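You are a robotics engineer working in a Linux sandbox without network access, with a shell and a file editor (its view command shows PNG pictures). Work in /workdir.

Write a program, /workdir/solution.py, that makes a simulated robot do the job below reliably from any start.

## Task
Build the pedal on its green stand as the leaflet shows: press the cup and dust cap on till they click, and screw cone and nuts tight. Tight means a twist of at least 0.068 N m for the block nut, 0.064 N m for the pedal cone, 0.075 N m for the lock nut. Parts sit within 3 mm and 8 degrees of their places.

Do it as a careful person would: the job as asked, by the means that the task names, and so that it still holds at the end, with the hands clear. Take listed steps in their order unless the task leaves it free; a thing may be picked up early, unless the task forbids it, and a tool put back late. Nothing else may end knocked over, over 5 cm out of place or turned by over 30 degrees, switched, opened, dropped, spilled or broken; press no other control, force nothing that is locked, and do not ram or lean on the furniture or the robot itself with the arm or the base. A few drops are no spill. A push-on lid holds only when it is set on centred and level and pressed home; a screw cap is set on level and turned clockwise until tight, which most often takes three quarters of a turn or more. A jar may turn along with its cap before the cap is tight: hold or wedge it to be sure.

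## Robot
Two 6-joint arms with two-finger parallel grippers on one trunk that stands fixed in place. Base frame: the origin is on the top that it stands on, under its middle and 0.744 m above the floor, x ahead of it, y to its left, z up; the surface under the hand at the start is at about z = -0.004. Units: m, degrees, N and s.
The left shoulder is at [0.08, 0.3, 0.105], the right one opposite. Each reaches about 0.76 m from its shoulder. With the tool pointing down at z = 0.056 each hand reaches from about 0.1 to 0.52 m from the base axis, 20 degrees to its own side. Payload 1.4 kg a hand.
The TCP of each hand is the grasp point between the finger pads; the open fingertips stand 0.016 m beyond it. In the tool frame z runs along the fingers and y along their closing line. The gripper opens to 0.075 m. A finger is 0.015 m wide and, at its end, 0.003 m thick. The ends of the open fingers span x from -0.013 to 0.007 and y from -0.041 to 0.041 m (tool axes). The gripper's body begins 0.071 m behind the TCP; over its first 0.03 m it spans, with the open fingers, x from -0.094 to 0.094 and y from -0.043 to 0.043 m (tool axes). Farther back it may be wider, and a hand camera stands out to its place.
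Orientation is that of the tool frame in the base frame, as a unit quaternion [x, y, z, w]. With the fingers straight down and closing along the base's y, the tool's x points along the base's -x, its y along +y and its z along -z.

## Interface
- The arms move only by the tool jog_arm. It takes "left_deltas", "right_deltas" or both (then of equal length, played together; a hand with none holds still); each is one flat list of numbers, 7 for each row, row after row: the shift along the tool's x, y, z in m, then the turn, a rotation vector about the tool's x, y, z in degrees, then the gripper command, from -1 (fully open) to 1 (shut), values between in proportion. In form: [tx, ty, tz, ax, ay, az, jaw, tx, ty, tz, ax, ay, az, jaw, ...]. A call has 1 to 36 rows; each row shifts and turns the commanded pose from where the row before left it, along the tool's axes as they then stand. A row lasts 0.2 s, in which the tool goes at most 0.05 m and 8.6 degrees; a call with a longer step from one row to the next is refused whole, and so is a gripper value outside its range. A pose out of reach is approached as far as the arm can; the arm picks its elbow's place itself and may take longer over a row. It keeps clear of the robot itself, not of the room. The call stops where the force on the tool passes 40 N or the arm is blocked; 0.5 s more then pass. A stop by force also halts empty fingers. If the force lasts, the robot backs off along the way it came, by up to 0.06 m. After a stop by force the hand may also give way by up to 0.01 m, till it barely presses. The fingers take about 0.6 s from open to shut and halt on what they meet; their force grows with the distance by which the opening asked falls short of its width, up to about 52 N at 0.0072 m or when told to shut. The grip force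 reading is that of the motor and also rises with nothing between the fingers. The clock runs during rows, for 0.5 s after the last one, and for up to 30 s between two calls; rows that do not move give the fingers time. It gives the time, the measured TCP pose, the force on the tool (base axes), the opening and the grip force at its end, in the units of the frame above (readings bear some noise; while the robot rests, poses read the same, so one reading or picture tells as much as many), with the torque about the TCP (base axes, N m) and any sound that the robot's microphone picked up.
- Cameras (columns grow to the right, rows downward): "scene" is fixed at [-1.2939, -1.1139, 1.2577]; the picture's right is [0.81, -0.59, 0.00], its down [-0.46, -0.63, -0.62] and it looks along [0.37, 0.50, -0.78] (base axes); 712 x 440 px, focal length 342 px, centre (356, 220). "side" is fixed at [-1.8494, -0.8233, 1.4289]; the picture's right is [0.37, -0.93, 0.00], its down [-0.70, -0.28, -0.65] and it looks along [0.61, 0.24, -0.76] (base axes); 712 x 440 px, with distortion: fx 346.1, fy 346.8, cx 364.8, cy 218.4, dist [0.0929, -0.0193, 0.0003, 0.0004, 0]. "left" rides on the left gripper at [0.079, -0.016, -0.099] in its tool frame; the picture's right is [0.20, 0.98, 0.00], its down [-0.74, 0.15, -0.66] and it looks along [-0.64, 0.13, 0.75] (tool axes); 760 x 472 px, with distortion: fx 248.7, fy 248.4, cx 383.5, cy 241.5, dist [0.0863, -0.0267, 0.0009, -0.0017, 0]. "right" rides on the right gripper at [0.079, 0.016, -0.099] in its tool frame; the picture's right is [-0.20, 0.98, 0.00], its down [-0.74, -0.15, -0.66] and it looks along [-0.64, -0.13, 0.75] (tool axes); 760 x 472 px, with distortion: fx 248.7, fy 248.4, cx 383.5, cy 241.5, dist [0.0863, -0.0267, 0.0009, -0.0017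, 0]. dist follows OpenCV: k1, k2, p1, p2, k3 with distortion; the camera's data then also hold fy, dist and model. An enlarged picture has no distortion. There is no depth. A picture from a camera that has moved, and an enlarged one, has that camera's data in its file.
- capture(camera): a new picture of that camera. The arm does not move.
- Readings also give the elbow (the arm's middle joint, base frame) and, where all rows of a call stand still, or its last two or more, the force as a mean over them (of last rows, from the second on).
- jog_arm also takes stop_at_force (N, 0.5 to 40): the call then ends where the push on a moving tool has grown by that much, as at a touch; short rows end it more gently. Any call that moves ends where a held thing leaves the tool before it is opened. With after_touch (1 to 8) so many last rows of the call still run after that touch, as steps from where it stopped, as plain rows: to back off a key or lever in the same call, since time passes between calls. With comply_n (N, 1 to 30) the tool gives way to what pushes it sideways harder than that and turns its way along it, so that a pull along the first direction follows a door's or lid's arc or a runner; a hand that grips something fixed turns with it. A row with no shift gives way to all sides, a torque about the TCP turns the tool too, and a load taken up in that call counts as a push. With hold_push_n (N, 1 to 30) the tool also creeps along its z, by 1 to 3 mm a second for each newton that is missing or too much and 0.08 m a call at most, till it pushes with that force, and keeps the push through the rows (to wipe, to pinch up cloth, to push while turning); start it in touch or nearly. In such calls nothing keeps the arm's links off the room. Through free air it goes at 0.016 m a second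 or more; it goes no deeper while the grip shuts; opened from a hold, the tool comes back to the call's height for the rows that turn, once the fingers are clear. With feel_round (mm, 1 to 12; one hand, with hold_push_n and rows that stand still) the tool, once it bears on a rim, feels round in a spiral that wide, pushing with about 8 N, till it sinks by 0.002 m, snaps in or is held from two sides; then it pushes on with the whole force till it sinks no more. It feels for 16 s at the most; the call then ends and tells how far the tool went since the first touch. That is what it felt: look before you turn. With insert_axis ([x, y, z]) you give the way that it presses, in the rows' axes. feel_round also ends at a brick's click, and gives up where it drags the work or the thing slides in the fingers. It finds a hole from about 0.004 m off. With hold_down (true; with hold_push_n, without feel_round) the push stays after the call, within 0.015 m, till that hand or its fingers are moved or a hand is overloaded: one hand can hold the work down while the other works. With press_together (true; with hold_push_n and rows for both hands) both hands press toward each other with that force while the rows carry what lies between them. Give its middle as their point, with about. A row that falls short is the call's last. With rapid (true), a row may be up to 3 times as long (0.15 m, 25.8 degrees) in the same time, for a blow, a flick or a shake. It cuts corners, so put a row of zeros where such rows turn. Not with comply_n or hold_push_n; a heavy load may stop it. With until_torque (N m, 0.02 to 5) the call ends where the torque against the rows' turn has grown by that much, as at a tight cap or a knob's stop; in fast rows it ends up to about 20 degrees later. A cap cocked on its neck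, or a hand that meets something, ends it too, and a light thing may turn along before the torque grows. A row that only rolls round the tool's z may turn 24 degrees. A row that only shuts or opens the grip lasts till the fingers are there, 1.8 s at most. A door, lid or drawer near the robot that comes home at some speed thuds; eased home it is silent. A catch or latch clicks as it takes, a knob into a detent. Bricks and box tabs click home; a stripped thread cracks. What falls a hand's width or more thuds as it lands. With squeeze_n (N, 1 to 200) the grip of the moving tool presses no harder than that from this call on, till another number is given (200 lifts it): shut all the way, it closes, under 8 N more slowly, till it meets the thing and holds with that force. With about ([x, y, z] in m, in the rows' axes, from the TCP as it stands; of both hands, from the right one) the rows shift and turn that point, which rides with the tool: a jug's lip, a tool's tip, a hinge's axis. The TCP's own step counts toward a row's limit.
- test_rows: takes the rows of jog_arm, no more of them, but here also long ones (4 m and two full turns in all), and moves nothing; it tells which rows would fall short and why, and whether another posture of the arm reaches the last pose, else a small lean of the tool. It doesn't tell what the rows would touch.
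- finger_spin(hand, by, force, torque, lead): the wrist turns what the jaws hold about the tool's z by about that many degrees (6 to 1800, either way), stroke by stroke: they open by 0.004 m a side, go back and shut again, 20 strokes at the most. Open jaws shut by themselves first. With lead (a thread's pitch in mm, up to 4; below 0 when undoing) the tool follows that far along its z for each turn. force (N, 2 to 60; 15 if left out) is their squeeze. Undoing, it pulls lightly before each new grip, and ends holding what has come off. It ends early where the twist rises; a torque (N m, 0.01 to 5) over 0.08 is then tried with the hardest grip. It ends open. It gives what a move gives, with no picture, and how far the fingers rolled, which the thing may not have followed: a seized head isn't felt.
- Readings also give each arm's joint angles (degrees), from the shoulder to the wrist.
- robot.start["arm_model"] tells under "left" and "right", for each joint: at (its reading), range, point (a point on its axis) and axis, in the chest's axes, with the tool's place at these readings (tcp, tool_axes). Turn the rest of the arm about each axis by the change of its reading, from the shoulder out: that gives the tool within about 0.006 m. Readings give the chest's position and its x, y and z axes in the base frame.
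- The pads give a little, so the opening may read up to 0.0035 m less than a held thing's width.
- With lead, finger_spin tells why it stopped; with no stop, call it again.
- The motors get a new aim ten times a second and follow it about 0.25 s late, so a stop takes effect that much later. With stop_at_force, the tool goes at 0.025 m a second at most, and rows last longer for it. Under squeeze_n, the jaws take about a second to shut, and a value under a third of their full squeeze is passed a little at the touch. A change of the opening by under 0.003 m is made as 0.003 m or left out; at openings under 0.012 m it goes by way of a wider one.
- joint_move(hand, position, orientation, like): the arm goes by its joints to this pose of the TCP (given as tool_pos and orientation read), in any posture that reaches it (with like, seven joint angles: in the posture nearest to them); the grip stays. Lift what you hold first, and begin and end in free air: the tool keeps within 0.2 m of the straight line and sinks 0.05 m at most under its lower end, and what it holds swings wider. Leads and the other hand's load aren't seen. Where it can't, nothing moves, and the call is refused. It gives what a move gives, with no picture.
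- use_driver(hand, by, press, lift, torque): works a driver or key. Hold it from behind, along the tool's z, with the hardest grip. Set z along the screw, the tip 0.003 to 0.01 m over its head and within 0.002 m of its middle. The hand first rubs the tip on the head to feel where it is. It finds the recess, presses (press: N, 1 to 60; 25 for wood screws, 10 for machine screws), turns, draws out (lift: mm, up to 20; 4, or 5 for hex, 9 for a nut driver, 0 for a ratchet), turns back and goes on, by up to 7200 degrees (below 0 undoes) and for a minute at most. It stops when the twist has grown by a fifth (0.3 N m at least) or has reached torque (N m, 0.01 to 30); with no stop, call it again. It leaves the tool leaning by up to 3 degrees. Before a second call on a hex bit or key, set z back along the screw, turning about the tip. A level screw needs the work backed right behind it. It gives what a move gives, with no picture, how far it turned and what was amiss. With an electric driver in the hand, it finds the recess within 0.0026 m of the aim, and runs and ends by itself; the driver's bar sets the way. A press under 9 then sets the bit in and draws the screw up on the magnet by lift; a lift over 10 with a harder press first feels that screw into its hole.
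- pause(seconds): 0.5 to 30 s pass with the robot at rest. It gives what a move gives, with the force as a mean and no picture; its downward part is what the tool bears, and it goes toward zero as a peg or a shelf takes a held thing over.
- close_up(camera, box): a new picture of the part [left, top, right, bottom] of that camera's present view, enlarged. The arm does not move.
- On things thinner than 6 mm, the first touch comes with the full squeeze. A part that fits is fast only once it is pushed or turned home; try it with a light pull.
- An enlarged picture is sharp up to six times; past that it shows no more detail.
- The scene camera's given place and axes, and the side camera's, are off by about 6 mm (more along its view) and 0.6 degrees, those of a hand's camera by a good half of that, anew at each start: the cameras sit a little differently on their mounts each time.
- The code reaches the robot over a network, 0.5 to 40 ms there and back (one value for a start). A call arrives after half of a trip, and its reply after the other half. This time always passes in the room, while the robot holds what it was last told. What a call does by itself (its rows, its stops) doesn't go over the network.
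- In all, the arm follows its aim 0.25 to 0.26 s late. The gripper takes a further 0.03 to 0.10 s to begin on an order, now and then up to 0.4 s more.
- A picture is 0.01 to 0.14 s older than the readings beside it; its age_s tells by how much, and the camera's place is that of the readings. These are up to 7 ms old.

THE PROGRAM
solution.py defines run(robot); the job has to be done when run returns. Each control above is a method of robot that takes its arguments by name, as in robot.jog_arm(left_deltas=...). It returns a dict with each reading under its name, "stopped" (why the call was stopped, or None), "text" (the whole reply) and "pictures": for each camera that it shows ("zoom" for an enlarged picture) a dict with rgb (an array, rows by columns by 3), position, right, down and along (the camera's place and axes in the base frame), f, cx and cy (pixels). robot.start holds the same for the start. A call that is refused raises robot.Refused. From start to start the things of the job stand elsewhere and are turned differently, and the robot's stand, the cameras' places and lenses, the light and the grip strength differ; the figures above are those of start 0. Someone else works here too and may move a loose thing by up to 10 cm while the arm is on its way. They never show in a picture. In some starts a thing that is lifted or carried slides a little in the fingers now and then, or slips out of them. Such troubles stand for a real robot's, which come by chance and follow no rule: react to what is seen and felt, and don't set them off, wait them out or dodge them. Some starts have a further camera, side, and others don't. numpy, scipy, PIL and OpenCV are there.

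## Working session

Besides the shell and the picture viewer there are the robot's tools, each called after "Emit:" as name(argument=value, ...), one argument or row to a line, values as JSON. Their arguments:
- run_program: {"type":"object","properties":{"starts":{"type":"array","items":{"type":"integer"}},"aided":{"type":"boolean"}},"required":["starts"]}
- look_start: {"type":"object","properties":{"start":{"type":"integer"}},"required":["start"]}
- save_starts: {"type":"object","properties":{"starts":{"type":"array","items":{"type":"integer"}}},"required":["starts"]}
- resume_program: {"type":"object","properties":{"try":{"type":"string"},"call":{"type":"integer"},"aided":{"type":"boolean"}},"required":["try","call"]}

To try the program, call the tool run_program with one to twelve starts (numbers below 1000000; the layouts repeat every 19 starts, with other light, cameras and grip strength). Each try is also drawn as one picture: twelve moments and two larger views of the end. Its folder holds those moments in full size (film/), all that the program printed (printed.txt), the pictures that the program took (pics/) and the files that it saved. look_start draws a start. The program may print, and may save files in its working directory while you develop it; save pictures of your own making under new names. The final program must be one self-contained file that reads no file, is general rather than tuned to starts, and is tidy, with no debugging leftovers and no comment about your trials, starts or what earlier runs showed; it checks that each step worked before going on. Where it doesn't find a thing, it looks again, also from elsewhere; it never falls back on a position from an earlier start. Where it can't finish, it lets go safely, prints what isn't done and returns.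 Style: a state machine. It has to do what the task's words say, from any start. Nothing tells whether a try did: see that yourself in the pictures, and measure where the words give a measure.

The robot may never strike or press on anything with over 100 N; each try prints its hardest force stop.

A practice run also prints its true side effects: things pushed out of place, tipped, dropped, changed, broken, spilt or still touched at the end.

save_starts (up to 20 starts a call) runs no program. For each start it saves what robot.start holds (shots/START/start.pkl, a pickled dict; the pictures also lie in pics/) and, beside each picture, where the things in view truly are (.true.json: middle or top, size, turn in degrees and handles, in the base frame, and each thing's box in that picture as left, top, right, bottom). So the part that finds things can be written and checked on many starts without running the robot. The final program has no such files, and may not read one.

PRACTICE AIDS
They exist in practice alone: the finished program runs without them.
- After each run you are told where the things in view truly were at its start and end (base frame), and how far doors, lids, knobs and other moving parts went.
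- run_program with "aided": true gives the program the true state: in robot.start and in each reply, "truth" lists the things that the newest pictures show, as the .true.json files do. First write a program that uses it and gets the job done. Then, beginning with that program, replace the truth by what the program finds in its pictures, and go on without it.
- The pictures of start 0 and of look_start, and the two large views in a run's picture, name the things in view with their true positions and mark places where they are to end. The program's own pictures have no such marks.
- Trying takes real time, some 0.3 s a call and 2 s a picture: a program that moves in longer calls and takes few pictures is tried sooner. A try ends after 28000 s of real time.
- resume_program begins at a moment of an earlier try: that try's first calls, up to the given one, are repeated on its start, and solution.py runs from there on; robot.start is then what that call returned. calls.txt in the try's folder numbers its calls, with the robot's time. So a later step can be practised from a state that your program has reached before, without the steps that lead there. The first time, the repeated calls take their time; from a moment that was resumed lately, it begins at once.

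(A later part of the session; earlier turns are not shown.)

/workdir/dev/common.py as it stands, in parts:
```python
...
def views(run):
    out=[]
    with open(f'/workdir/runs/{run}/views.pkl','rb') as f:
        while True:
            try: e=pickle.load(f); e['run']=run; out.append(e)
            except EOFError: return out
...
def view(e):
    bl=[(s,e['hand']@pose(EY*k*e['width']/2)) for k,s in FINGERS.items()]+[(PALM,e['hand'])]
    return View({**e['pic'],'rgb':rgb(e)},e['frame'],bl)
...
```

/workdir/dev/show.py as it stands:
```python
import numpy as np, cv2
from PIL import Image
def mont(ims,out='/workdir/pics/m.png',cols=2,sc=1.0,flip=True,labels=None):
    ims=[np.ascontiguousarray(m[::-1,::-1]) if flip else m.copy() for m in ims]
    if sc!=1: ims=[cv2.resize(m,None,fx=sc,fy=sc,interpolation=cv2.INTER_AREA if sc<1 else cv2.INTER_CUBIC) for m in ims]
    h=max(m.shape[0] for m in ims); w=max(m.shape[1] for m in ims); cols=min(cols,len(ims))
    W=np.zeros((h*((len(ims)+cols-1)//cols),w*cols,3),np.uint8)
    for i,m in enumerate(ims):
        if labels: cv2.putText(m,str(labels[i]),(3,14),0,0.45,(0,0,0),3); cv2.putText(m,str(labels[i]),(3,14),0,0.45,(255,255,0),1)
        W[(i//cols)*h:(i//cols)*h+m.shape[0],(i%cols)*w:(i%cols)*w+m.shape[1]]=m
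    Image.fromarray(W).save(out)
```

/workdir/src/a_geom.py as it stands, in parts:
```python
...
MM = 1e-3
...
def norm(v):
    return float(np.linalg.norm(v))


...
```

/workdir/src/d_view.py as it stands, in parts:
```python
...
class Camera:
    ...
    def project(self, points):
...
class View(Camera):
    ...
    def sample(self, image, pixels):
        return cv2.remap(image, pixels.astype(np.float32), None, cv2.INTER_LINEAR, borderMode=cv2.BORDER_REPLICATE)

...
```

```bash
cd /workdir/dev && export PYTHONPATH=.:$PYTHONPATH && python3 ov.py 028_start23 71 75 72 028_start16 52 43 028_start44 66 68 73 028_start89 50 -s0.5 -c3 -raw 2>&1 | tail -3; grep -h -E "patch (71|75|72) " ../runs/028_start23/log.txt;  grep -h -E "patch (52|43) " ../runs/028_start16/log.txt; grep -h -E "patch|FOUND|again" ../runs/028_start44/log.txt | cut -c1-170
```

```text
  patch 71 [-207.  180.    8.] ['barrel90 1.41 (m0.79 e1.00 f0.60 d0.22)', 'block nut90 1.13 (m0.91 e0.26 f0.42 d0.19)']
  patch 72 [-266.  186.    8.] ['cup42 1.18 (m0.64 e0.94 f0.46 d0.22)', 'barrel90 0.84 (m0.40 e0.70 f0.60 d0.33)']
  patch 75 [282.  -0.   8.] ['cone103 1.20 (m0.42 e1.00 f0.79 d-0.56)', 'block nut90 0.86 (m0.53 e0.86 f0.93 d-0.58)']
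  patch 43 [278. -54.   8.] ['barrel90 1.21 (m0.49 e1.00 f0.60 d-0.14)', 'dust cap0 1.11 (m0.47 e1.00 f0.15 d0.37)']
  patch 52 [-101.  128.    8.] ['barrel90 1.34 (m0.62 e1.00 f0.60 d-0.20)', 'block nut90 1.15 (m0.48 e1.00 f0.42 d-0.01)']
  patch 39 [-81. -15.   8.] ['tread block90 1.65 (m0.85 e0.97 f0.94 d-0.94)', 'tread block0 1.62 (m0.76 e1.00 f0.88 d-0.97)']
  patch 40 [  94. -307.    8.] []
  patch 41 [89. 91.  8.] ['cup0 1.44 (m0.56 e1.00 f0.94 d0.17)', 'cup42 1.30 (m0.50 e1.00 f0.87 d0.16)']
  patch 42 [261. -17.   8.] []
  patch 43 [286.  -9.   8.] ['dust cap0 1.53 (m0.77 e1.00 f0.52 d0.15)', 'cup0 1.18 (m0.37 e1.00 f0.71 d0.25)']
  patch 44 [308. -51.   8.] ['barrel90 0.87 (m0.75 e0.01 f0.60 d-0.36)', 'block nut90 0.49 (m0.34 e0.40 f0.91 d-0.52)']
  FOUND cone [229.    49.64   9.54] [ 0. -0.  1.]
  FOUND washer [109.28 -40.99  10.1 ] [ 0.01 -0.01  1.  ]
  FOUND lock nut [169.25 -41.01  10.43] [-0.01  0.    1.  ]
  again 45 [('tread block', 1.0, np.float64(2.55))]
  FOUND tread block [-85.79 -17.99  37.98] [ 0.   -0.01  1.  ]
  again 46 [('cup', 1.0, np.float64(2.06))]
  FOUND cup [87.87 93.35  2.54] [0.01 0.01 1.  ]
  FOUND dust cap [277.51 -14.29  10.54] [-0.01 -0.01  1.  ]
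  patch 50 [-153.  -45.    8.] ['end plate0 1.59 (m0.71 e1.00 f0.93 d0.35)']
  FOUND barrel [-114.1    48.03   40.83] [ 0. -0.  1.]
  FOUND block nut [-239.71  -20.7     8.25] [ 0.01 -0.    1.  ]
  FOUND end plate [-149.21  -45.92    8.34] [ 0.01 -0.02  1.  ]
  FOUND ball cage [167.87  48.56  12.07] [ 0.   -0.01  1.  ]
  patch 55 [-234. -174.    8.] ['tread block90 1.29 (m0.69 e0.70 f0.81 d-0.53)', 'barrel90 0.90 (m0.67 e0.84 f0.60 d-0.54)']
  FOUND block nut [-242.66  -70.61    8.14] [0.02 0.   1.  ]
  patch 57 [-284.  -15.    8.] ['cup108 1.02 (m0.45 e1.00 f0.43 d-0.24)', 'lock nut90 0.98 (m0.57 e0.96 f0.98 d-0.93)']
  patch 58 [-316. -109.    8.] ['barrel90 0.62 (m0.60 e0.00 f0.60 d-0.34)', 'tread block90 0.44 (m0.58 e0.36 f0.02 d-0.36)']
  patch 59 [-458.   99.    8.] ['dust cap90 0.44 (m0.36 e0.50 f0.79 d-0.53)']
  patch 61 [104.  50.   8.] ['washer0 1.00 (m0.46 e1.00 f0.14 d-0.25)', 'lock nut0 0.94 (m0.38 e1.00 f0.18 d-0.25)']
  patch 63 [  64. -308.    8.] ['tread block90 0.97 (m0.40 e1.00 f0.11 d-0.46)', 'washer0 0.48 (m0.40 e0.54 f0.51 d-0.74)']
  patch 66 [-113.  153.    8.] ['barrel90 1.32 (m0.70 e1.00 f0.60 d0.18)', 'dust cap90 0.91 (m0.37 e0.98 f0.37 d0.20)']
  patch 68 [-285.   80.    8.] ['barrel90 1.24 (m0.75 e0.78 f0.60 d-0.00)', 'lock nut90 1.07 (m0.51 e1.00 f0.42 d-0.43)']
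  patch 69 [-285.   59.    8.] ['cone103 0.89 (m0.37 e0.95 f0.36 d-0.44)', 'lock nut90 0.77 (m0.52 e0.94 f0.50 d-0.49)']
  patch 71 [-306. -296.    8.] ['tread block90 1.04 (m0.54 e1.00 f0.87 d-0.40)', 'barrel90 0.92 (m0.33 e0.95 f0.60 d-0.39)']
  patch 72 [-448.  -48.    8.] []
  patch 73 [-242. -188.    8.] ['tread block90 1.24 (m0.53 e0.99 f0.62 d-0.59)', 'barrel90 0.90 (m0.71 e0.78 f0.60 d-0.97)']
  patch 74 [-351.   47.    8.] ['tread block90 0.45 (m0.51 e0.00 f0.00 d-0.52)', 'barrel90 0.25 (m0.53 e0.00 f0.60 d-0.52)']
  patch 77 [-212. -291.    8.] ['tread block90 0.34 (m0.39 e0.02 f0.00 d-0.79)', 'barrel90 0.15 (m0.42 e0.01 f0.60 d-0.77)']
  patch 78 [-225. -126.    8.] ['tread block90 1.02 (m0.64 e0.62 f0.23 d-0.65)', 'dust cap90 0.73 (m0.45 e0.78 f0.91 d-0.64)']
  patch 80 [-129.   51.    8.] ['barrel0 1.22 (m0.61 e0.88 f0.60 d-0.37)', 'block nut90 0.92 (m0.47 e0.96 f0.10 d-0.35)']
  patch 81 [-449.  -79.    8.] ['tread block90 0.80 (m0.50 e0.76 f0.70 d-0.38)']
  patch 83 [-245. -174.    8.] ['tread block90 1.27 (m0.47 e0.96 f0.93 d-0.71)', 'barrel90 0.53 (m0.40 e0.68 f0.60 d-0.88)']
  patch 84 [-286.   22.    8.] ['cup108 0.76 (m0.49 e0.44 f0.53 d-0.20)', 'cone103 0.72 (m0.45 e0.33 f0.79 d-0.95)']
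  patch 85 [-287.  123.    8.] ['tread block90 0.46 (m0.52 e0.00 f0.00 d-0.59)']
  patch 89 [-167. -287.    8.] ['barrel90 1.16 (m0.57 e0.96 f0.60 d-0.28)', 'cup108 0.87 (m0.59 e0.38 f0.70 d-0.27)']
  patch 90 [-245. -175.    8.] ['tread block90 1.50 (m0.73 e0.88 f1.00 d-0.66)', 'barrel90 0.67 (m0.56 e0.64 f0.60 d-1.03)']
  FOUND tread block [-241.29 -171.99    2.63] [-0.03  1.    0.05]
```

View /workdir/pics/m.png

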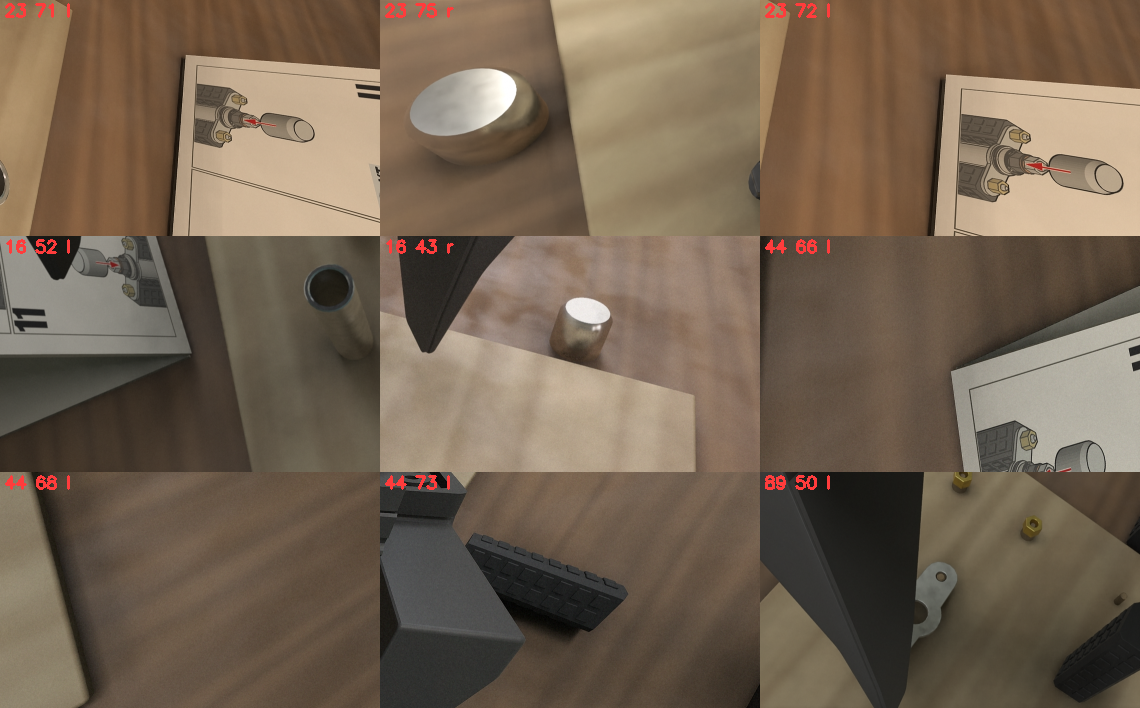

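```bash
cd /workdir/dev && export PYTHONPATH=.:$PYTHONPATH && cat > fv2.py <<'E'
"""fv2.py GLOB..: all logged verdicts of loose kinds, without the not-missing penalty, with greenness"""
from common import *
import re,glob
key={'dust cap':'cap','cup':'pedal cup','tread block':'tread'}
T,Fa=[],[]
for g in sys.argv[1:]:
  for d in sorted(glob.glob('/workdir/runs/'+g)):
    run=d.split('/')[-1]; V={e['n']:e for e in views(run)}; S=None; known={}
    for e in V.values():
        S=next((t for t in e['truth'] or [] if t['name']=='pedal stand'),S); e['S']=S
    for l in open(d+'/log.txt'):
        h=re.match(r"  patch (\d+) \[(.*?)\]",l)
        if not h: continue
        for m in re.finditer(r"'([a-z ]+)(\d+) (\S+) \(m(\S+) e(\S+) f(\S+) d(\S+)\)",l):
            if m[1] not in key: continue
            me,ex,fi,da=map(float,m.groups()[3:]); s=me+.6*ex+.3*fi-.3*((da<-.45)!=(m[1]=='tread block'))-.06*(int(m[2])%180!=0)
            if s<1.08: continue
            e=V[int(h[1])]; S=e['S']; y=np.radians(S['yaw']); R=np.array([[np.cos(y),np.sin(y),0],[-np.sin(y),np.cos(y),0],[0,0,1]]); o=np.array([*S['centre'][:2],S['foot_top_z'][0]])
            p=np.array(h[2].split(),float)
            near=[t['name'] for t in e['truth'] or [] if np.linalg.norm((R@(np.array(t['centre'])-o)*1e3-p)[:2])<45 and t['centre'][2]>-.05]
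            ok=any(key[m[1]] in n for n in near)
            v=view(e); px=v.project(p*MM+np.array([(a,b,0) for a in(-4,0,4) for b in(-4,0,4)])*MM); t=np.median(v.sample(v.tone,px[None])[0],axis=0)
            (T if ok else Fa).append((s,f"{run[1:3]}:{run.split('start')[1]}/{h[1]} {m[1][-5:]}{m[2]} {s:.2f} m{me} e{ex} f{fi} d{da} t{t[1]:.2f},{t[2]:.2f} {'' if ok else ','.join(n[-6:] for n in near)}"))
print('TRUE',len(T)); print('\n'.join(s for _,s in sorted(T)[:24])); print('FALSE',len(Fa)); print('\n'.join(s for _,s in sorted(Fa)[::-1][:45]))
E
python3 fv2.py '028*' '024*'
```

```text
TRUE 161
28:29/51 block90 1.08 m0.38 e0.87 f0.81 d-0.84 t0.05,0.01 
28:21/40 t cap90 1.09 m0.42 e1.0 f0.42 d0.38 t-0.06,0.00 
28:21/45 block90 1.09 m0.56 e0.83 f0.31 d-0.62 t-0.02,0.01 
28:23/60 block90 1.11 m0.37 e0.86 f0.95 d-0.83 t0.19,-0.00 
28:16/43 t cap0 1.11 m0.47 e1.0 f0.15 d0.37 t0.41,0.01 
24:28/49 block90 1.12 m0.34 e0.91 f0.97 d-0.97 t0.05,0.02 
24:19/48 block90 1.15 m0.36 e0.92 f0.99 d-0.85 t-0.00,-0.01 
24:26/49 block90 1.17 m0.4 e1.0 f0.75 d-0.59 t0.13,0.02 
24:30/62 block90 1.17 m0.34 e1.0 f0.96 d-0.81 t0.06,0.00 
28:66/49 block90 1.17 m0.41 e0.98 f0.78 d-0.94 t0.04,-0.01 
24:25/52 block0 1.18 m0.33 e0.92 f1.0 d-0.54 t0.09,-0.02 
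24:28/58 block90 1.19 m0.59 e0.69 f0.81 d-0.56 t-0.02,0.01 
28:29/57 t cap180 1.19 m0.41 e1.0 f0.59 d-0.13 t0.05,0.04 
24:22/48 block90 1.19 m0.42 e0.89 f0.99 d-0.89 t-0.02,0.01 
24:22/70 block90 1.20 m0.65 e1.0 f0.02 d-0.63 t0.29,0.04 
24:34/51 block90 1.20 m0.38 e1.0 f0.94 d-0.92 t0.05,0.01 
28:45/62 block90 1.21 m0.42 e0.91 f1.0 d-0.99 t0.02,0.01 
28:45/64 block90 1.21 m0.44 e0.99 f0.79 d-0.48 t0.07,0.02 
28:16/54 block90 1.22 m0.42 e0.99 f0.88 d-0.81 t-0.04,-0.00 
24:24/52 t cap180 1.22 m0.42 e1.0 f0.68 d0.0 t0.09,-0.00 
28:44/73 block90 1.25 m0.53 e0.99 f0.62 d-0.59 t-0.02,0.01 
28:49/54 t cap0 1.26 m0.46 e1.0 f0.68 d-0.27 t0.02,0.01 
28:44/83 block90 1.26 m0.47 e0.96 f0.93 d-0.71 t0.00,0.02 
28:66/70 t cap90 1.27 m0.63 e0.81 f0.7 d0.18 t0.13,0.01 
FALSE 25
24:22/158 block90 1.77 m0.94 e1.0 f0.96 d-0.46 t-0.06,0.01 
24:22/194 t cap0 1.64 m0.74 e1.0 f0.99 d0.49 t0.10,0.02 al cup
28:66/84 t cap90 1.40 m0.62 e0.9 f0.99 d-0.42 t0.26,0.22 
28:23/72 cup42 1.28 m0.64 e0.94 f0.46 d0.22 t0.38,0.02 
24:22/97 t cap90 1.23 m0.62 e1.0 f0.24 d-0.14 t0.22,-0.01 
24:51/53 cup0 1.22 m0.39 e0.99 f0.78 d0.64 t-0.01,-0.00 st cap
24:22/169 block90 1.22 m0.47 e0.86 f0.97 d-0.48 t0.02,0.02 
24:22/89 block90 1.21 m0.62 e0.59 f1.0 d-0.53 t0.02,0.02 
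24:22/148 t cap90 1.21 m0.62 e1.0 f0.18 d-0.34 t0.34,0.01 
24:28/558 t cap90 1.20 m0.68 e0.47 f1.0 d-0.29 t0.01,-0.02 
28:23/76 cup0 1.20 m0.37 e1.0 f0.77 d0.3 t0.09,0.02 st cap
24:20/42 cup0 1.20 m0.36 e1.0 f0.79 d0.56 t0.03,-0.01 st cap
24:28/571 t cap90 1.20 m0.74 e0.86 f1.0 d-0.59 t-0.00,-0.01 
28:44/43 cup0 1.18 m0.37 e1.0 f0.71 d0.25 t0.10,0.00 st cap
28:66/84 block90 1.18 m0.67 e0.97 f0.96 d-0.42 t0.26,0.22 
28:49/58 block90 1.18 m0.61 e0.55 f1.0 d-0.51 t0.12,0.21 
28:89/50 block90 1.17 m0.63 e0.97 f0.07 d-0.63 t0.05,0.04  plate
24:22/182 t cap90 1.17 m0.59 e1.0 f0.14 d-0.3 t0.28,0.00 
24:19/64 cup108 1.16 m0.48 e0.73 f1.0 d0.46 t0.03,0.00 st cap
28:16/44 cup0 1.15 m0.33 e1.0 f0.72 d0.45 t0.03,-0.00 st cap
24:22/68 t cap90 1.14 m0.83 e1.0 f0.25 d-0.92 t0.31,0.02  block,ck nut
24:37/41 cup0 1.14 m0.33 e1.0 f0.71 d0.15 t0.09,0.01 l cone,st cap
24:22/87 cup108 1.13 m0.41 e1.0 f0.59 d-0.39 t0.30,0.01 
28:45/55 cup42 1.12 m0.53 e0.62 f0.93 d0.35 t-0.00,0.00 st cap
28:44/57 cup108 1.12 m0.45 e1.0 f0.43 d-0.24 t0.27,0.03 
```

```bash
cd /workdir && cat src/l_fix.py; cat dev/ed.py
```

```text
from k_skill import *


# ---------------------------------------------------------------- screwing and pressing

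class Fixer:
    """Screws nuts tight in strokes about their axis, and presses parts home."""
    AT_NUT = np.diag([0.5, 0.5, 1, 0.01, 0.01, 0.01])
    IDLE_TWIST = 0.11  # what the joints' friction adds to the reading, until that has been measured
    SPARE_TWIST = 0.04
    PITCH = 1 * MM

    def __init__(self, cell, gauge, planner):
        self.cell, self.gauge, self.planner = cell, gauge, planner

    def look_at(self, arm, part, doubt=0.3 * MM):
        """Measures the hand against the pedal, and a part's height and turn on it. Tells whether the part shows."""
        part.frame = part.step.frame(part.frame[2, 3], heading(part.frame[:3, 0]))
        part.doubt = spread(np.array([0.1 * MM, 0.1 * MM, doubt]), np.array([0.3, 0.3, 6]) * DEG)
        return bool(self.gauge.measure(part, [arm], part.kind.spins(10 * DEG)))

    def height_of(self, arm, part, doubt):
        for size in (1, 3):
            if self.look_at(arm, part, size * doubt):
                return part.frame[2, 3]
            self.gauge.loosen(arm, 1)
        raise Setback(f"the {part.kind.name} does not show on the pedal")

    def come_down(self, descent, part, swing=0.0):
        """Brings the open fingers down to just over a part on the pedal."""
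        arm, hand = descent.arm, descent.hand
        self.cell.make_room(descent, swing)
        arm.set_opening(descent.opening + 6 * MM)
        self.cell.enter(descent)
        for rise in (arm.hand[2, 3] - hand[2, 3] - 4 * MM, 8 * MM):
            self.look_at(arm, part)
            arm.glide(shifted(hand, rise * EZ), 6 * MM)
            arm.settle(shifted(hand, rise * EZ), apply(hand, PAD), AT_PART, 1.5 * MM)
        self.look_at(arm, part)
        self.gauge.teach(arm)
        arm.set_opening(descent.opening)

    def swing(self, descent, part, start, end, lift):
        """Takes the hand round a nut's axis from one azimuth to another."""
        arm, path = descent.arm, [descent.arm.angles]
        for azimuth in np.linspace(start, end, int(abs(end - start) / (7.5 * DEG)) + 2)[1:]:
            path.append(arm.reach(shifted(descent.grip.hand(part.step.held_at(part.frame[2, 3], azimuth)), lift * EZ), path[-1]))
            if path[-1] is None:
                raise Setback(f"the {arm.side} arm cannot swing round the {part.kind.name}")
        arm.drive(path[1:], free=lift > 0)

    def twist(self, arm, enough):
        """The torque with which the arm turns clockwise, its own friction included; read again if it is enough."""
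        readings = [arm.reply[arm.side + "_ft_torque"][2]]
        while np.mean(readings) > enough and len(readings) < 3:
            arm.rest()
            readings.append(arm.reply[arm.side + "_ft_torque"][2])
        return np.mean(readings)

    def stroke(self, descent, part, azimuths, squeeze, enough):
        """Grips the nut and turns it through the azimuths until the twist is enough. Gives the twist at each stop."""
        arm, hand, twists = descent.arm, descent.grip.hand(part.step.held_at(part.frame[2, 3], azimuths[0])), []
        arm.settle(hand, apply(hand, PAD), self.AT_NUT, 0.9 * MM, 3)
        arm.set_opening(0, squeeze_n=squeeze)
        trace("  shut", round(azimuths[0] / DEG), arm.width, arm.reply[arm.side + "_grip_force"])  # DEV
        for start, end in itertools.pairwise(azimuths):
            if not 0.8 < arm.width / descent.grip.width < 1.2:
                raise Setback(f"the fingers are not on the {part.kind.name}")
            self.swing(descent, part, start, end, -0.5 * MM)
            twists.append(self.twist(arm, enough))
            trace("  turned", round(end / DEG), arm.width, arm.reply[arm.side + "_grip_force"], twists[-1])  # DEV
            if twists[-1] > enough:
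                break
        arm.let_go(descent.opening)
        return twists

    def screw(self, part):
        """Runs a nut down, and tightens it until the twist has twice exceeded the idle one by more than is asked."""
        descent, span = self.planner.turning(part)
        if descent is None:
            raise Impasse(f"no arm can turn the {part.kind.name}")
        arm, step, high, low = descent.arm, part.step, descent.yaw + span / 2, descent.yaw - span / 2
        trace("  turning", arm.side, "lean", np.arccos(-descent.grip.frame[2, 2]) / DEG, high / DEG, span / DEG)  # DEV
        self.come_down(descent, part, span / 2)
        for start, end in itertools.pairwise((descent.yaw, low, high)):
            self.swing(descent, part, start, end, 3 * MM)
            self.look_at(arm, part)
            self.gauge.teach(arm)
        idle, heights, proofs, stalls = [self.IDLE_TWIST] * 3, [np.inf] * 2, 0, 0
        while proofs < 2 and stalls * span < 1200 * DEG:
            heights.append(self.height_of(arm, part, 0.4 * MM))
            stalled = min(heights[:-2]) - heights[-1] < 0.7 * self.PITCH * span / (2 * np.pi)
            near, start = stalled or proofs or heights[-1] < (step.seat + 0.8) * MM, high
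            square = high - 25 * DEG + wrap(heading(part.frame[:3, 0]) - high + 55 * DEG, 60 * DEG)
            if near and low + 20 * DEG < square < high - 8 * DEG:
                start = square
                self.swing(descent, part, high, start, 1 * MM)
                self.look_at(arm, part)
            azimuths = np.linspace(start, low, round((start - low) / (20 * DEG)) + 1 if near or len(idle) < 8 else 2)
            enough = np.median(idle) + step.torque + self.SPARE_TWIST
            squeeze = np.interp(stalls * span / DEG, (400, 900), (26, 45)) if near else 12
            twists = self.stroke(descent, part, azimuths, squeeze, enough)
            proofs, stalls, idle = proofs + (twists[-1] > enough), stalls + stalled, idle + ([] if near else twists)
            part.frame = shifted(part.frame, -EZ * self.PITCH * span / (2 * np.pi) * (not near))
            self.swing(descent, part, azimuths[len(twists)], high if proofs < 2 else descent.yaw, 1 * MM)
        arm.back_out()
        if proofs < 2 or heights[-1] > (step.seat + 2) * MM:
            raise Setback(f"the {part.kind.name} does not get tight on its seat")

    def press(self, part):
        """Pushes a part straight down, harder and harder, until it clicks."""
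        descent = self.planner.pressing(part)
        if descent is None:
            raise Impasse(f"no arm can press the {part.kind.name}")
        arm = descent.arm
        trace("  pressing", arm.side, "lean", np.arccos(-descent.grip.frame[2, 2]) / DEG, descent.yaw / DEG)  # DEV
        self.come_down(descent, part)
        for attempt, rise in enumerate(np.array([2, 0, 1, 2]) * MM):
            hand = descent.grip.hand(part.step.frame(part.frame[2, 3] + rise, descent.yaw))
            arm.settle(hand, apply(hand, PAD), AT_PART, 0.7 * MM)
            self.gauge.measure(part, [arm])
            if attempt:
                arm.set_opening(0, squeeze_n=30)
                if abs(arm.width - descent.grip.width + 1.5 * MM) < 2 * MM:
                    break
                arm.let_go(descent.opening)
        else:
            raise Setback(f"the fingers are not on the {part.kind.name}")
        angles, (hand, jacobian) = arm.angles, arm.real.jacobian(arm.angles)
        tip = apply(hand, TIP_CORNERS[1])
        give = -(lever(tip - hand[:3, 3]) @ jacobian)[2] / arm.STIFFNESS
        self.cell.hush()
        for force in range(4, 53, 4):
            stopped = arm.command([angles + give * (force - k) for k in (2, 0, 0)])
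            moved = apply(arm.real.forward(arm.angles), TIP_CORNERS[1]) - tip
            trace("  push", force, moved / MM, arm.reply[arm.side + "_wrist_force"], arm.width, stopped)  # DEV
            if stopped or self.cell.heard(*CLICKS) or norm(moved[:2]) > 7 * MM or moved[2] < -(12 + 0.4 * force) * MM:
                break
        arm.command(np.linspace(arm.aim, angles, 5)[1:])
        arm.let_go(descent.opening)
        arm.back_out()
        if not self.cell.heard(*CLICKS) and self.height_of(arm, part, 2 * MM) > (part.step.seat + 0.7) * MM:
            raise Setback(f"the {part.kind.name} has not gone home")
def sub(f,a,b,n=1):
    f='/workdir/'+(f if '/' in f else 'src/'+f+'.py'); s=open(f).read(); assert a in s,(f,a); open(f,'w').write(s.replace(a,b) if n==0 else s.replace(a,b,n))
def cut(f,a,b,new):
    """replace from the start of a up to (not including) b; b=None: to the end"""
    f='/workdir/'+(f if '/' in f else 'src/'+f+'.py'); s=open(f).read(); i=s.index(a); j=len(s) if b is None else s.index(b,i+1); open(f,'w').write(s[:i]+new+s[j:])
```

```bash
cd /workdir && for s in 23 52; do echo "### $s"; grep -v -e patch runs/028_start$s/log.txt | awk '/== REGRIP tread/ && !f {f=1} f{print} /NEXT_STEP tread/ && f {exit}' | grep -v -e "  part " -e "  pedal " -e "  at " -e crept | cut -c1-200 | head -48; done
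```

```text
### 23
[354 445s 755w 93c p119] == REGRIP tread block
   slid? 119 left 0.75/123 [ 3.8  3.2 -1.6]
  hold True 0.0221 [51.9   1.16 55.05] [-0.81 -0.01 -0.58]
   slid? 122 right 0.77/150 [-16.6  -6.2  15.9]
  short [ 38.13  -8.88 125.94 -62.94  89.44  38.92] [ 37.69  -9.04 128.07 -65.65  93.8   38.87]
[377 497s 867w 116c p123] SETBACK REGRIP Setback('the right arm has fallen short')
[377 497s 867w 116c p123] == RECOVER tread block
[381 502s 874w 116c p123] == DECIDE tread block
[381 502s 874w 116c p123] == PUT_ON tread block
[381 502s 874w 116c p123] == REGRIP tread block
  hold True 0.0219 [52.69  0.83 54.08] [-0.83  0.   -0.55]
  short [ 58.75 -19.58 140.05 -59.68 117.78  33.64] [ 57.74 -20.85 142.42 -60.89 121.51  32.81]
[401 567s 994w 143c p126] SETBACK REGRIP Setback('the right arm has fallen short')
[401 567s 994w 143c p126] == RECOVER tread block
  sight 126 right 0.7 [-0.1 -0.6 -0.1  0.1 -0.1 -0.2]
  stand moved 0.6972312954797188 [0.22 0.24 0.   0.   0.   0.19]
[411 587s 1031w 145c p127] == DECIDE tread block
[411 587s 1031w 145c p127] == PUT_ON tread block
[411 587s 1032w 145c p127] == REGRIP tread block
  hold True 0.0219 [53.56  0.49 52.9 ] [-0.85  0.01 -0.53]
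  grasp right [ 0.86 -0.76  1.99 -3.35  0.07  1.75] width 0.0241 0.023 32.0
  hold True 0.0223 [50.02 -0.18 52.41] [-0.77  0.01 -0.63]
[460 668s 1168w 167c p135] == PUT_ON tread block
  hold True 0.0221 [44.62 -1.82 56.01] [-0.72  0.02 -0.69]
   slid? 137 right 0.83/71 [-0.7  0.  -5.1]
  entering
  entered True
[533 742s 1319w 176c p161] == CHECK tread block
  released
[542 746s 1326w 177c p166] == NEXT_STEP tread block
### 52
[309 470s 850w 118c p105] == REGRIP tread block
  hold True 0.0224 [16.63  0.34  4.91] [-0.91 -0.02  0.41]
  short [ 45.75 -22.78  95.64  24.03  88.05  10.9 ] [ 45.69 -24.7   95.83  23.99  92.01  10.78]
[325 508s 924w 134c p108] SETBACK REGRIP Setback('the right arm has fallen short')
[325 508s 924w 134c p108] == RECOVER tread block
[329 513s 931w 134c p108] == DECIDE tread block
[329 513s 931w 134c p108] == PUT_ON tread block
[329 513s 931w 134c p108] == REGRIP tread block
  hold True 0.0221 [16.58  0.34  5.15] [-0.92 -0.01  0.4 ]
   slid? 111 right 0.87/111 [-19.3   5.9   4.2]
  short [ 44.78 -20.11  95.86  19.29  83.81  11.28] [ 43.85 -22.56  95.8   20.37  88.05  10.85]
[355 564s 1027w 151c p112] SETBACK REGRIP Setback('the right arm has fallen short')
[355 564s 1027w 151c p112] == RECOVER tread block
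  sight 112 right 0.56 [ 0.3  1.1  0.1 -0.1 -0.   0. ]
  stand moved 0.5638702797331858 [-0.27 -0.95  0.    0.    0.   -0.04]
[365 582s 1058w 153c p113] == DECIDE tread block
[365 582s 1058w 153c p113] == PUT_ON tread block
[365 582s 1058w 153c p113] == REGRIP tread block
  hold True 0.0221 [16.81  0.26  5.11] [-0.92 -0.01  0.4 ]
  short [ 44.94 -23.87  97.46  22.21  86.16  10.07] [ 44.7  -24.86  96.12  23.18  89.81   9.99]
[384 627s 1152w 170c p116] SETBACK REGRIP Setback('the right arm has fallen short')
[384 627s 1152w 170c p116] == RECOVER tread block
[388 632s 1159w 170c p116] == DECIDE tread block
[388 632s 1159w 170c p116] == PUT_ON tread block
[388 632s 1159w 171c p116] == REGRIP tread block
[388 632s 1171w 178c p116] SETBACK REGRIP Impasse('the tread block cannot be regripped')
[388 632s 1171w 178c p116] == RECOVER tread block
[391 643s 1184w 178c p116] == DECIDE tread block
[391 643s 1184w 178c p116] == PUT_ON tread block
[391 643s 1184w 178c p116] == REGRIP tread block
  hold True 0.0221 [16.7   0.27  5.36] [-0.92 -0.01  0.39]
  short [ 44.3  -22.07  94.42  26.12  85.13   9.77] [ 43.51 -23.72  94.37  26.19  89.41   9.43]
[409 678s 1243w 194c p119] SETBACK REGRIP Setback('the right arm has fallen short')
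[409 678s 1243w 194c p119] == RECOVER tread block
  sight 119 right 0.56 [-0.   0.1 -0.1  0.1 -0.1  0.2]
  stand moved 0.5612376341899606 [ 0.12  0.03  0.    0.    0.   -0.16]
[419 699s 1269w 196c p120] == DECIDE tread block
[419 699s 1269w 196c p120] == PUT_ON tread block
[419 699s 1269w 196c p120] == REGRIP tread block
  hold True 0.0221 [16.62 -0.2   5.53] [-0.92 -0.    0.39]
   slid? 123 right 0.91/76 [-20.2  17.8   4.9]
   slid? 124 right 0.40/73 [-12.9  -4.   -1. ]
  short [ 15.06 -18.69 105.43  -4.59  84.39  14.16] [ 14.7  -18.91 105.49  -2.29  88.41  13.9 ]
[454 761s 1358w 214c p125] SETBACK REGRIP Setback('the right arm has fallen short')
[454 761s 1358w 214c p125] == RECOVER tread block
[458 767s 1365w 214c p125] == DECIDE tread block
[458 767s 1365w 214c p125] == PUT_ON tread block
[458 767s 1365w 214c p125] == REGRIP tread block
```

```bash
cd /workdir && awk '/^\[309 470s.*REGRIP/ && !f {f=1} f{print} /^\[409 / && f {exit}' runs/028_start52/log.txt | cut -c1-170 | grep -v "==" ; sed -n '309,326p' runs/028_start52/calls.txt | tr '\n' ';'; cat dev/cl.py; cd dev; PYTHONPATH=.:$PYTHONPATH python3 ov.py 028_start52 106 107 111 115 124 028_start23 122 -g -s0.55 -c3 2>&1 | tail -3
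```

```text
   part  105 left 0.75/155 [-0.  -0.   0.1]
  hold True 0.0224 [16.63  0.34  4.91] [-0.91 -0.02  0.41]
   part  106 right 0.87/153 [-1.5  1.4  1.1]
   part  107 right 0.88/117 [-0.   1.5  1.5]
  short [ 45.75 -22.78  95.64  24.03  88.05  10.9 ] [ 45.69 -24.7   95.83  23.99  92.01  10.78]
[325 508s 924w 134c p108] SETBACK REGRIP Setback('the right arm has fallen short')
   part  108 left 0.74/154 [-0.2 -0.2 -0.3]
  hold True 0.0221 [16.58  0.34  5.15] [-0.92 -0.01  0.4 ]
   part  109 right 0.86/154 [-1.5  1.   1.5]
   part  110 right 0.87/116 [ 0.7  1.9 -0.2]
   part  111 right 0.30/107 [-1.6 -3.1  1.6]
   slid? 111 right 0.87/111 [-19.3   5.9   4.2]
  short [ 44.78 -20.11  95.86  19.29  83.81  11.28] [ 43.85 -22.56  95.8   20.37  88.05  10.85]
[355 564s 1027w 151c p112] SETBACK REGRIP Setback('the right arm has fallen short')
  sight 112 right 0.56 [ 0.3  1.1  0.1 -0.1 -0.   0. ]
  stand moved 0.5638702797331858 [-0.27 -0.95  0.    0.    0.   -0.04]
   part  113 left 0.74/154 [ 0.4  0.2 -0.2]
  hold True 0.0221 [16.81  0.26  5.11] [-0.92 -0.01  0.4 ]
   part  114 right 0.87/153 [-1.3  1.3  1.4]
   part  115 right 0.87/117 [0.1 1.8 0.9]
  short [ 44.94 -23.87  97.46  22.21  86.16  10.07] [ 44.7  -24.86  96.12  23.18  89.81   9.99]
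[384 627s 1152w 170c p116] SETBACK REGRIP Setback('the right arm has fallen short')
[388 632s 1171w 178c p116] SETBACK REGRIP Impasse('the tread block cannot be regripped')
   part  116 left 0.73/153 [-0.2 -0.2 -0.3]
  hold True 0.0221 [16.7   0.27  5.36] [-0.92 -0.01  0.39]
   part  117 right 0.87/153 [-0.9  0.4  1.1]
   part  118 right 0.87/116 [0.7 0.9 0.7]
  short [ 44.3  -22.07  94.42  26.12  85.13   9.77] [ 43.51 -23.72  94.37  26.19  89.41   9.43]
[409 678s 1243w 194c p119] SETBACK REGRIP Setback('the right arm has fallen short')
309 469.7 s close_up;310 485.7 s test_rows;311 493.0 s jog_arm;312 493.1 s close_up;313 494.4 s jog_arm;314 494.6 s test_rows;315 498.6 s jog_arm;316 498.6 s close_up;317 498.8 s test_rows;318 500.5 s jog_arm;319 501.9 s jog_arm;320 503.2 s jog_arm;321 503.2 s close_up;322 503.4 s test_rows;323 505.4 s jog_arm;324 506.7 s jog_arm;325 507.7 s pause;326 508.8 s pause;from common import *
import fake
c=fake.cell(0); A=c.arms[0]
NAMES=['f','f','palm','cam','up','fore','wr']
def bodies(x):
    hand,w,mount,pts=x; A.mount=mount
    return A.hand_bodies(hand,w)+[(s,pose(a,upright(b-a))) for s,a,b in zip(A.links,pts[1:],pts[2:])]
def gaps(e):
    L,R=map(bodies,e['arms']); G={}
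    for i,a in enumerate(L):
        for j,b in enumerate(R):
            g=clearance([a],[b],.1); k=NAMES[i]+'-'+NAMES[j]
            if g<.1: G[k]=min(G.get(k,1e3),round(g/MM))
    for s,B in (('L',L),('R',R)):
        for i in (0,2,3,6):
            g=clearance([B[i]],[B[4]],.06)
            if g<.06: G[s+':'+NAMES[i]+'-up']=round(g/MM)
    return ' '.join('%s %d'%kv for kv in sorted(G.items(),key=lambda kv:kv[1])[:5])
if __name__=='__main__':
  for x in sys.argv[1:]:
    if not x.isdigit(): run=x; V={e['n']:e for e in views(x)}; continue
    e=V[min(k for k in V if k>=int(x))]; print(run[9:],e['n'],e['side'][0],(e['angles']/DEG).round(0),gaps(e))
```

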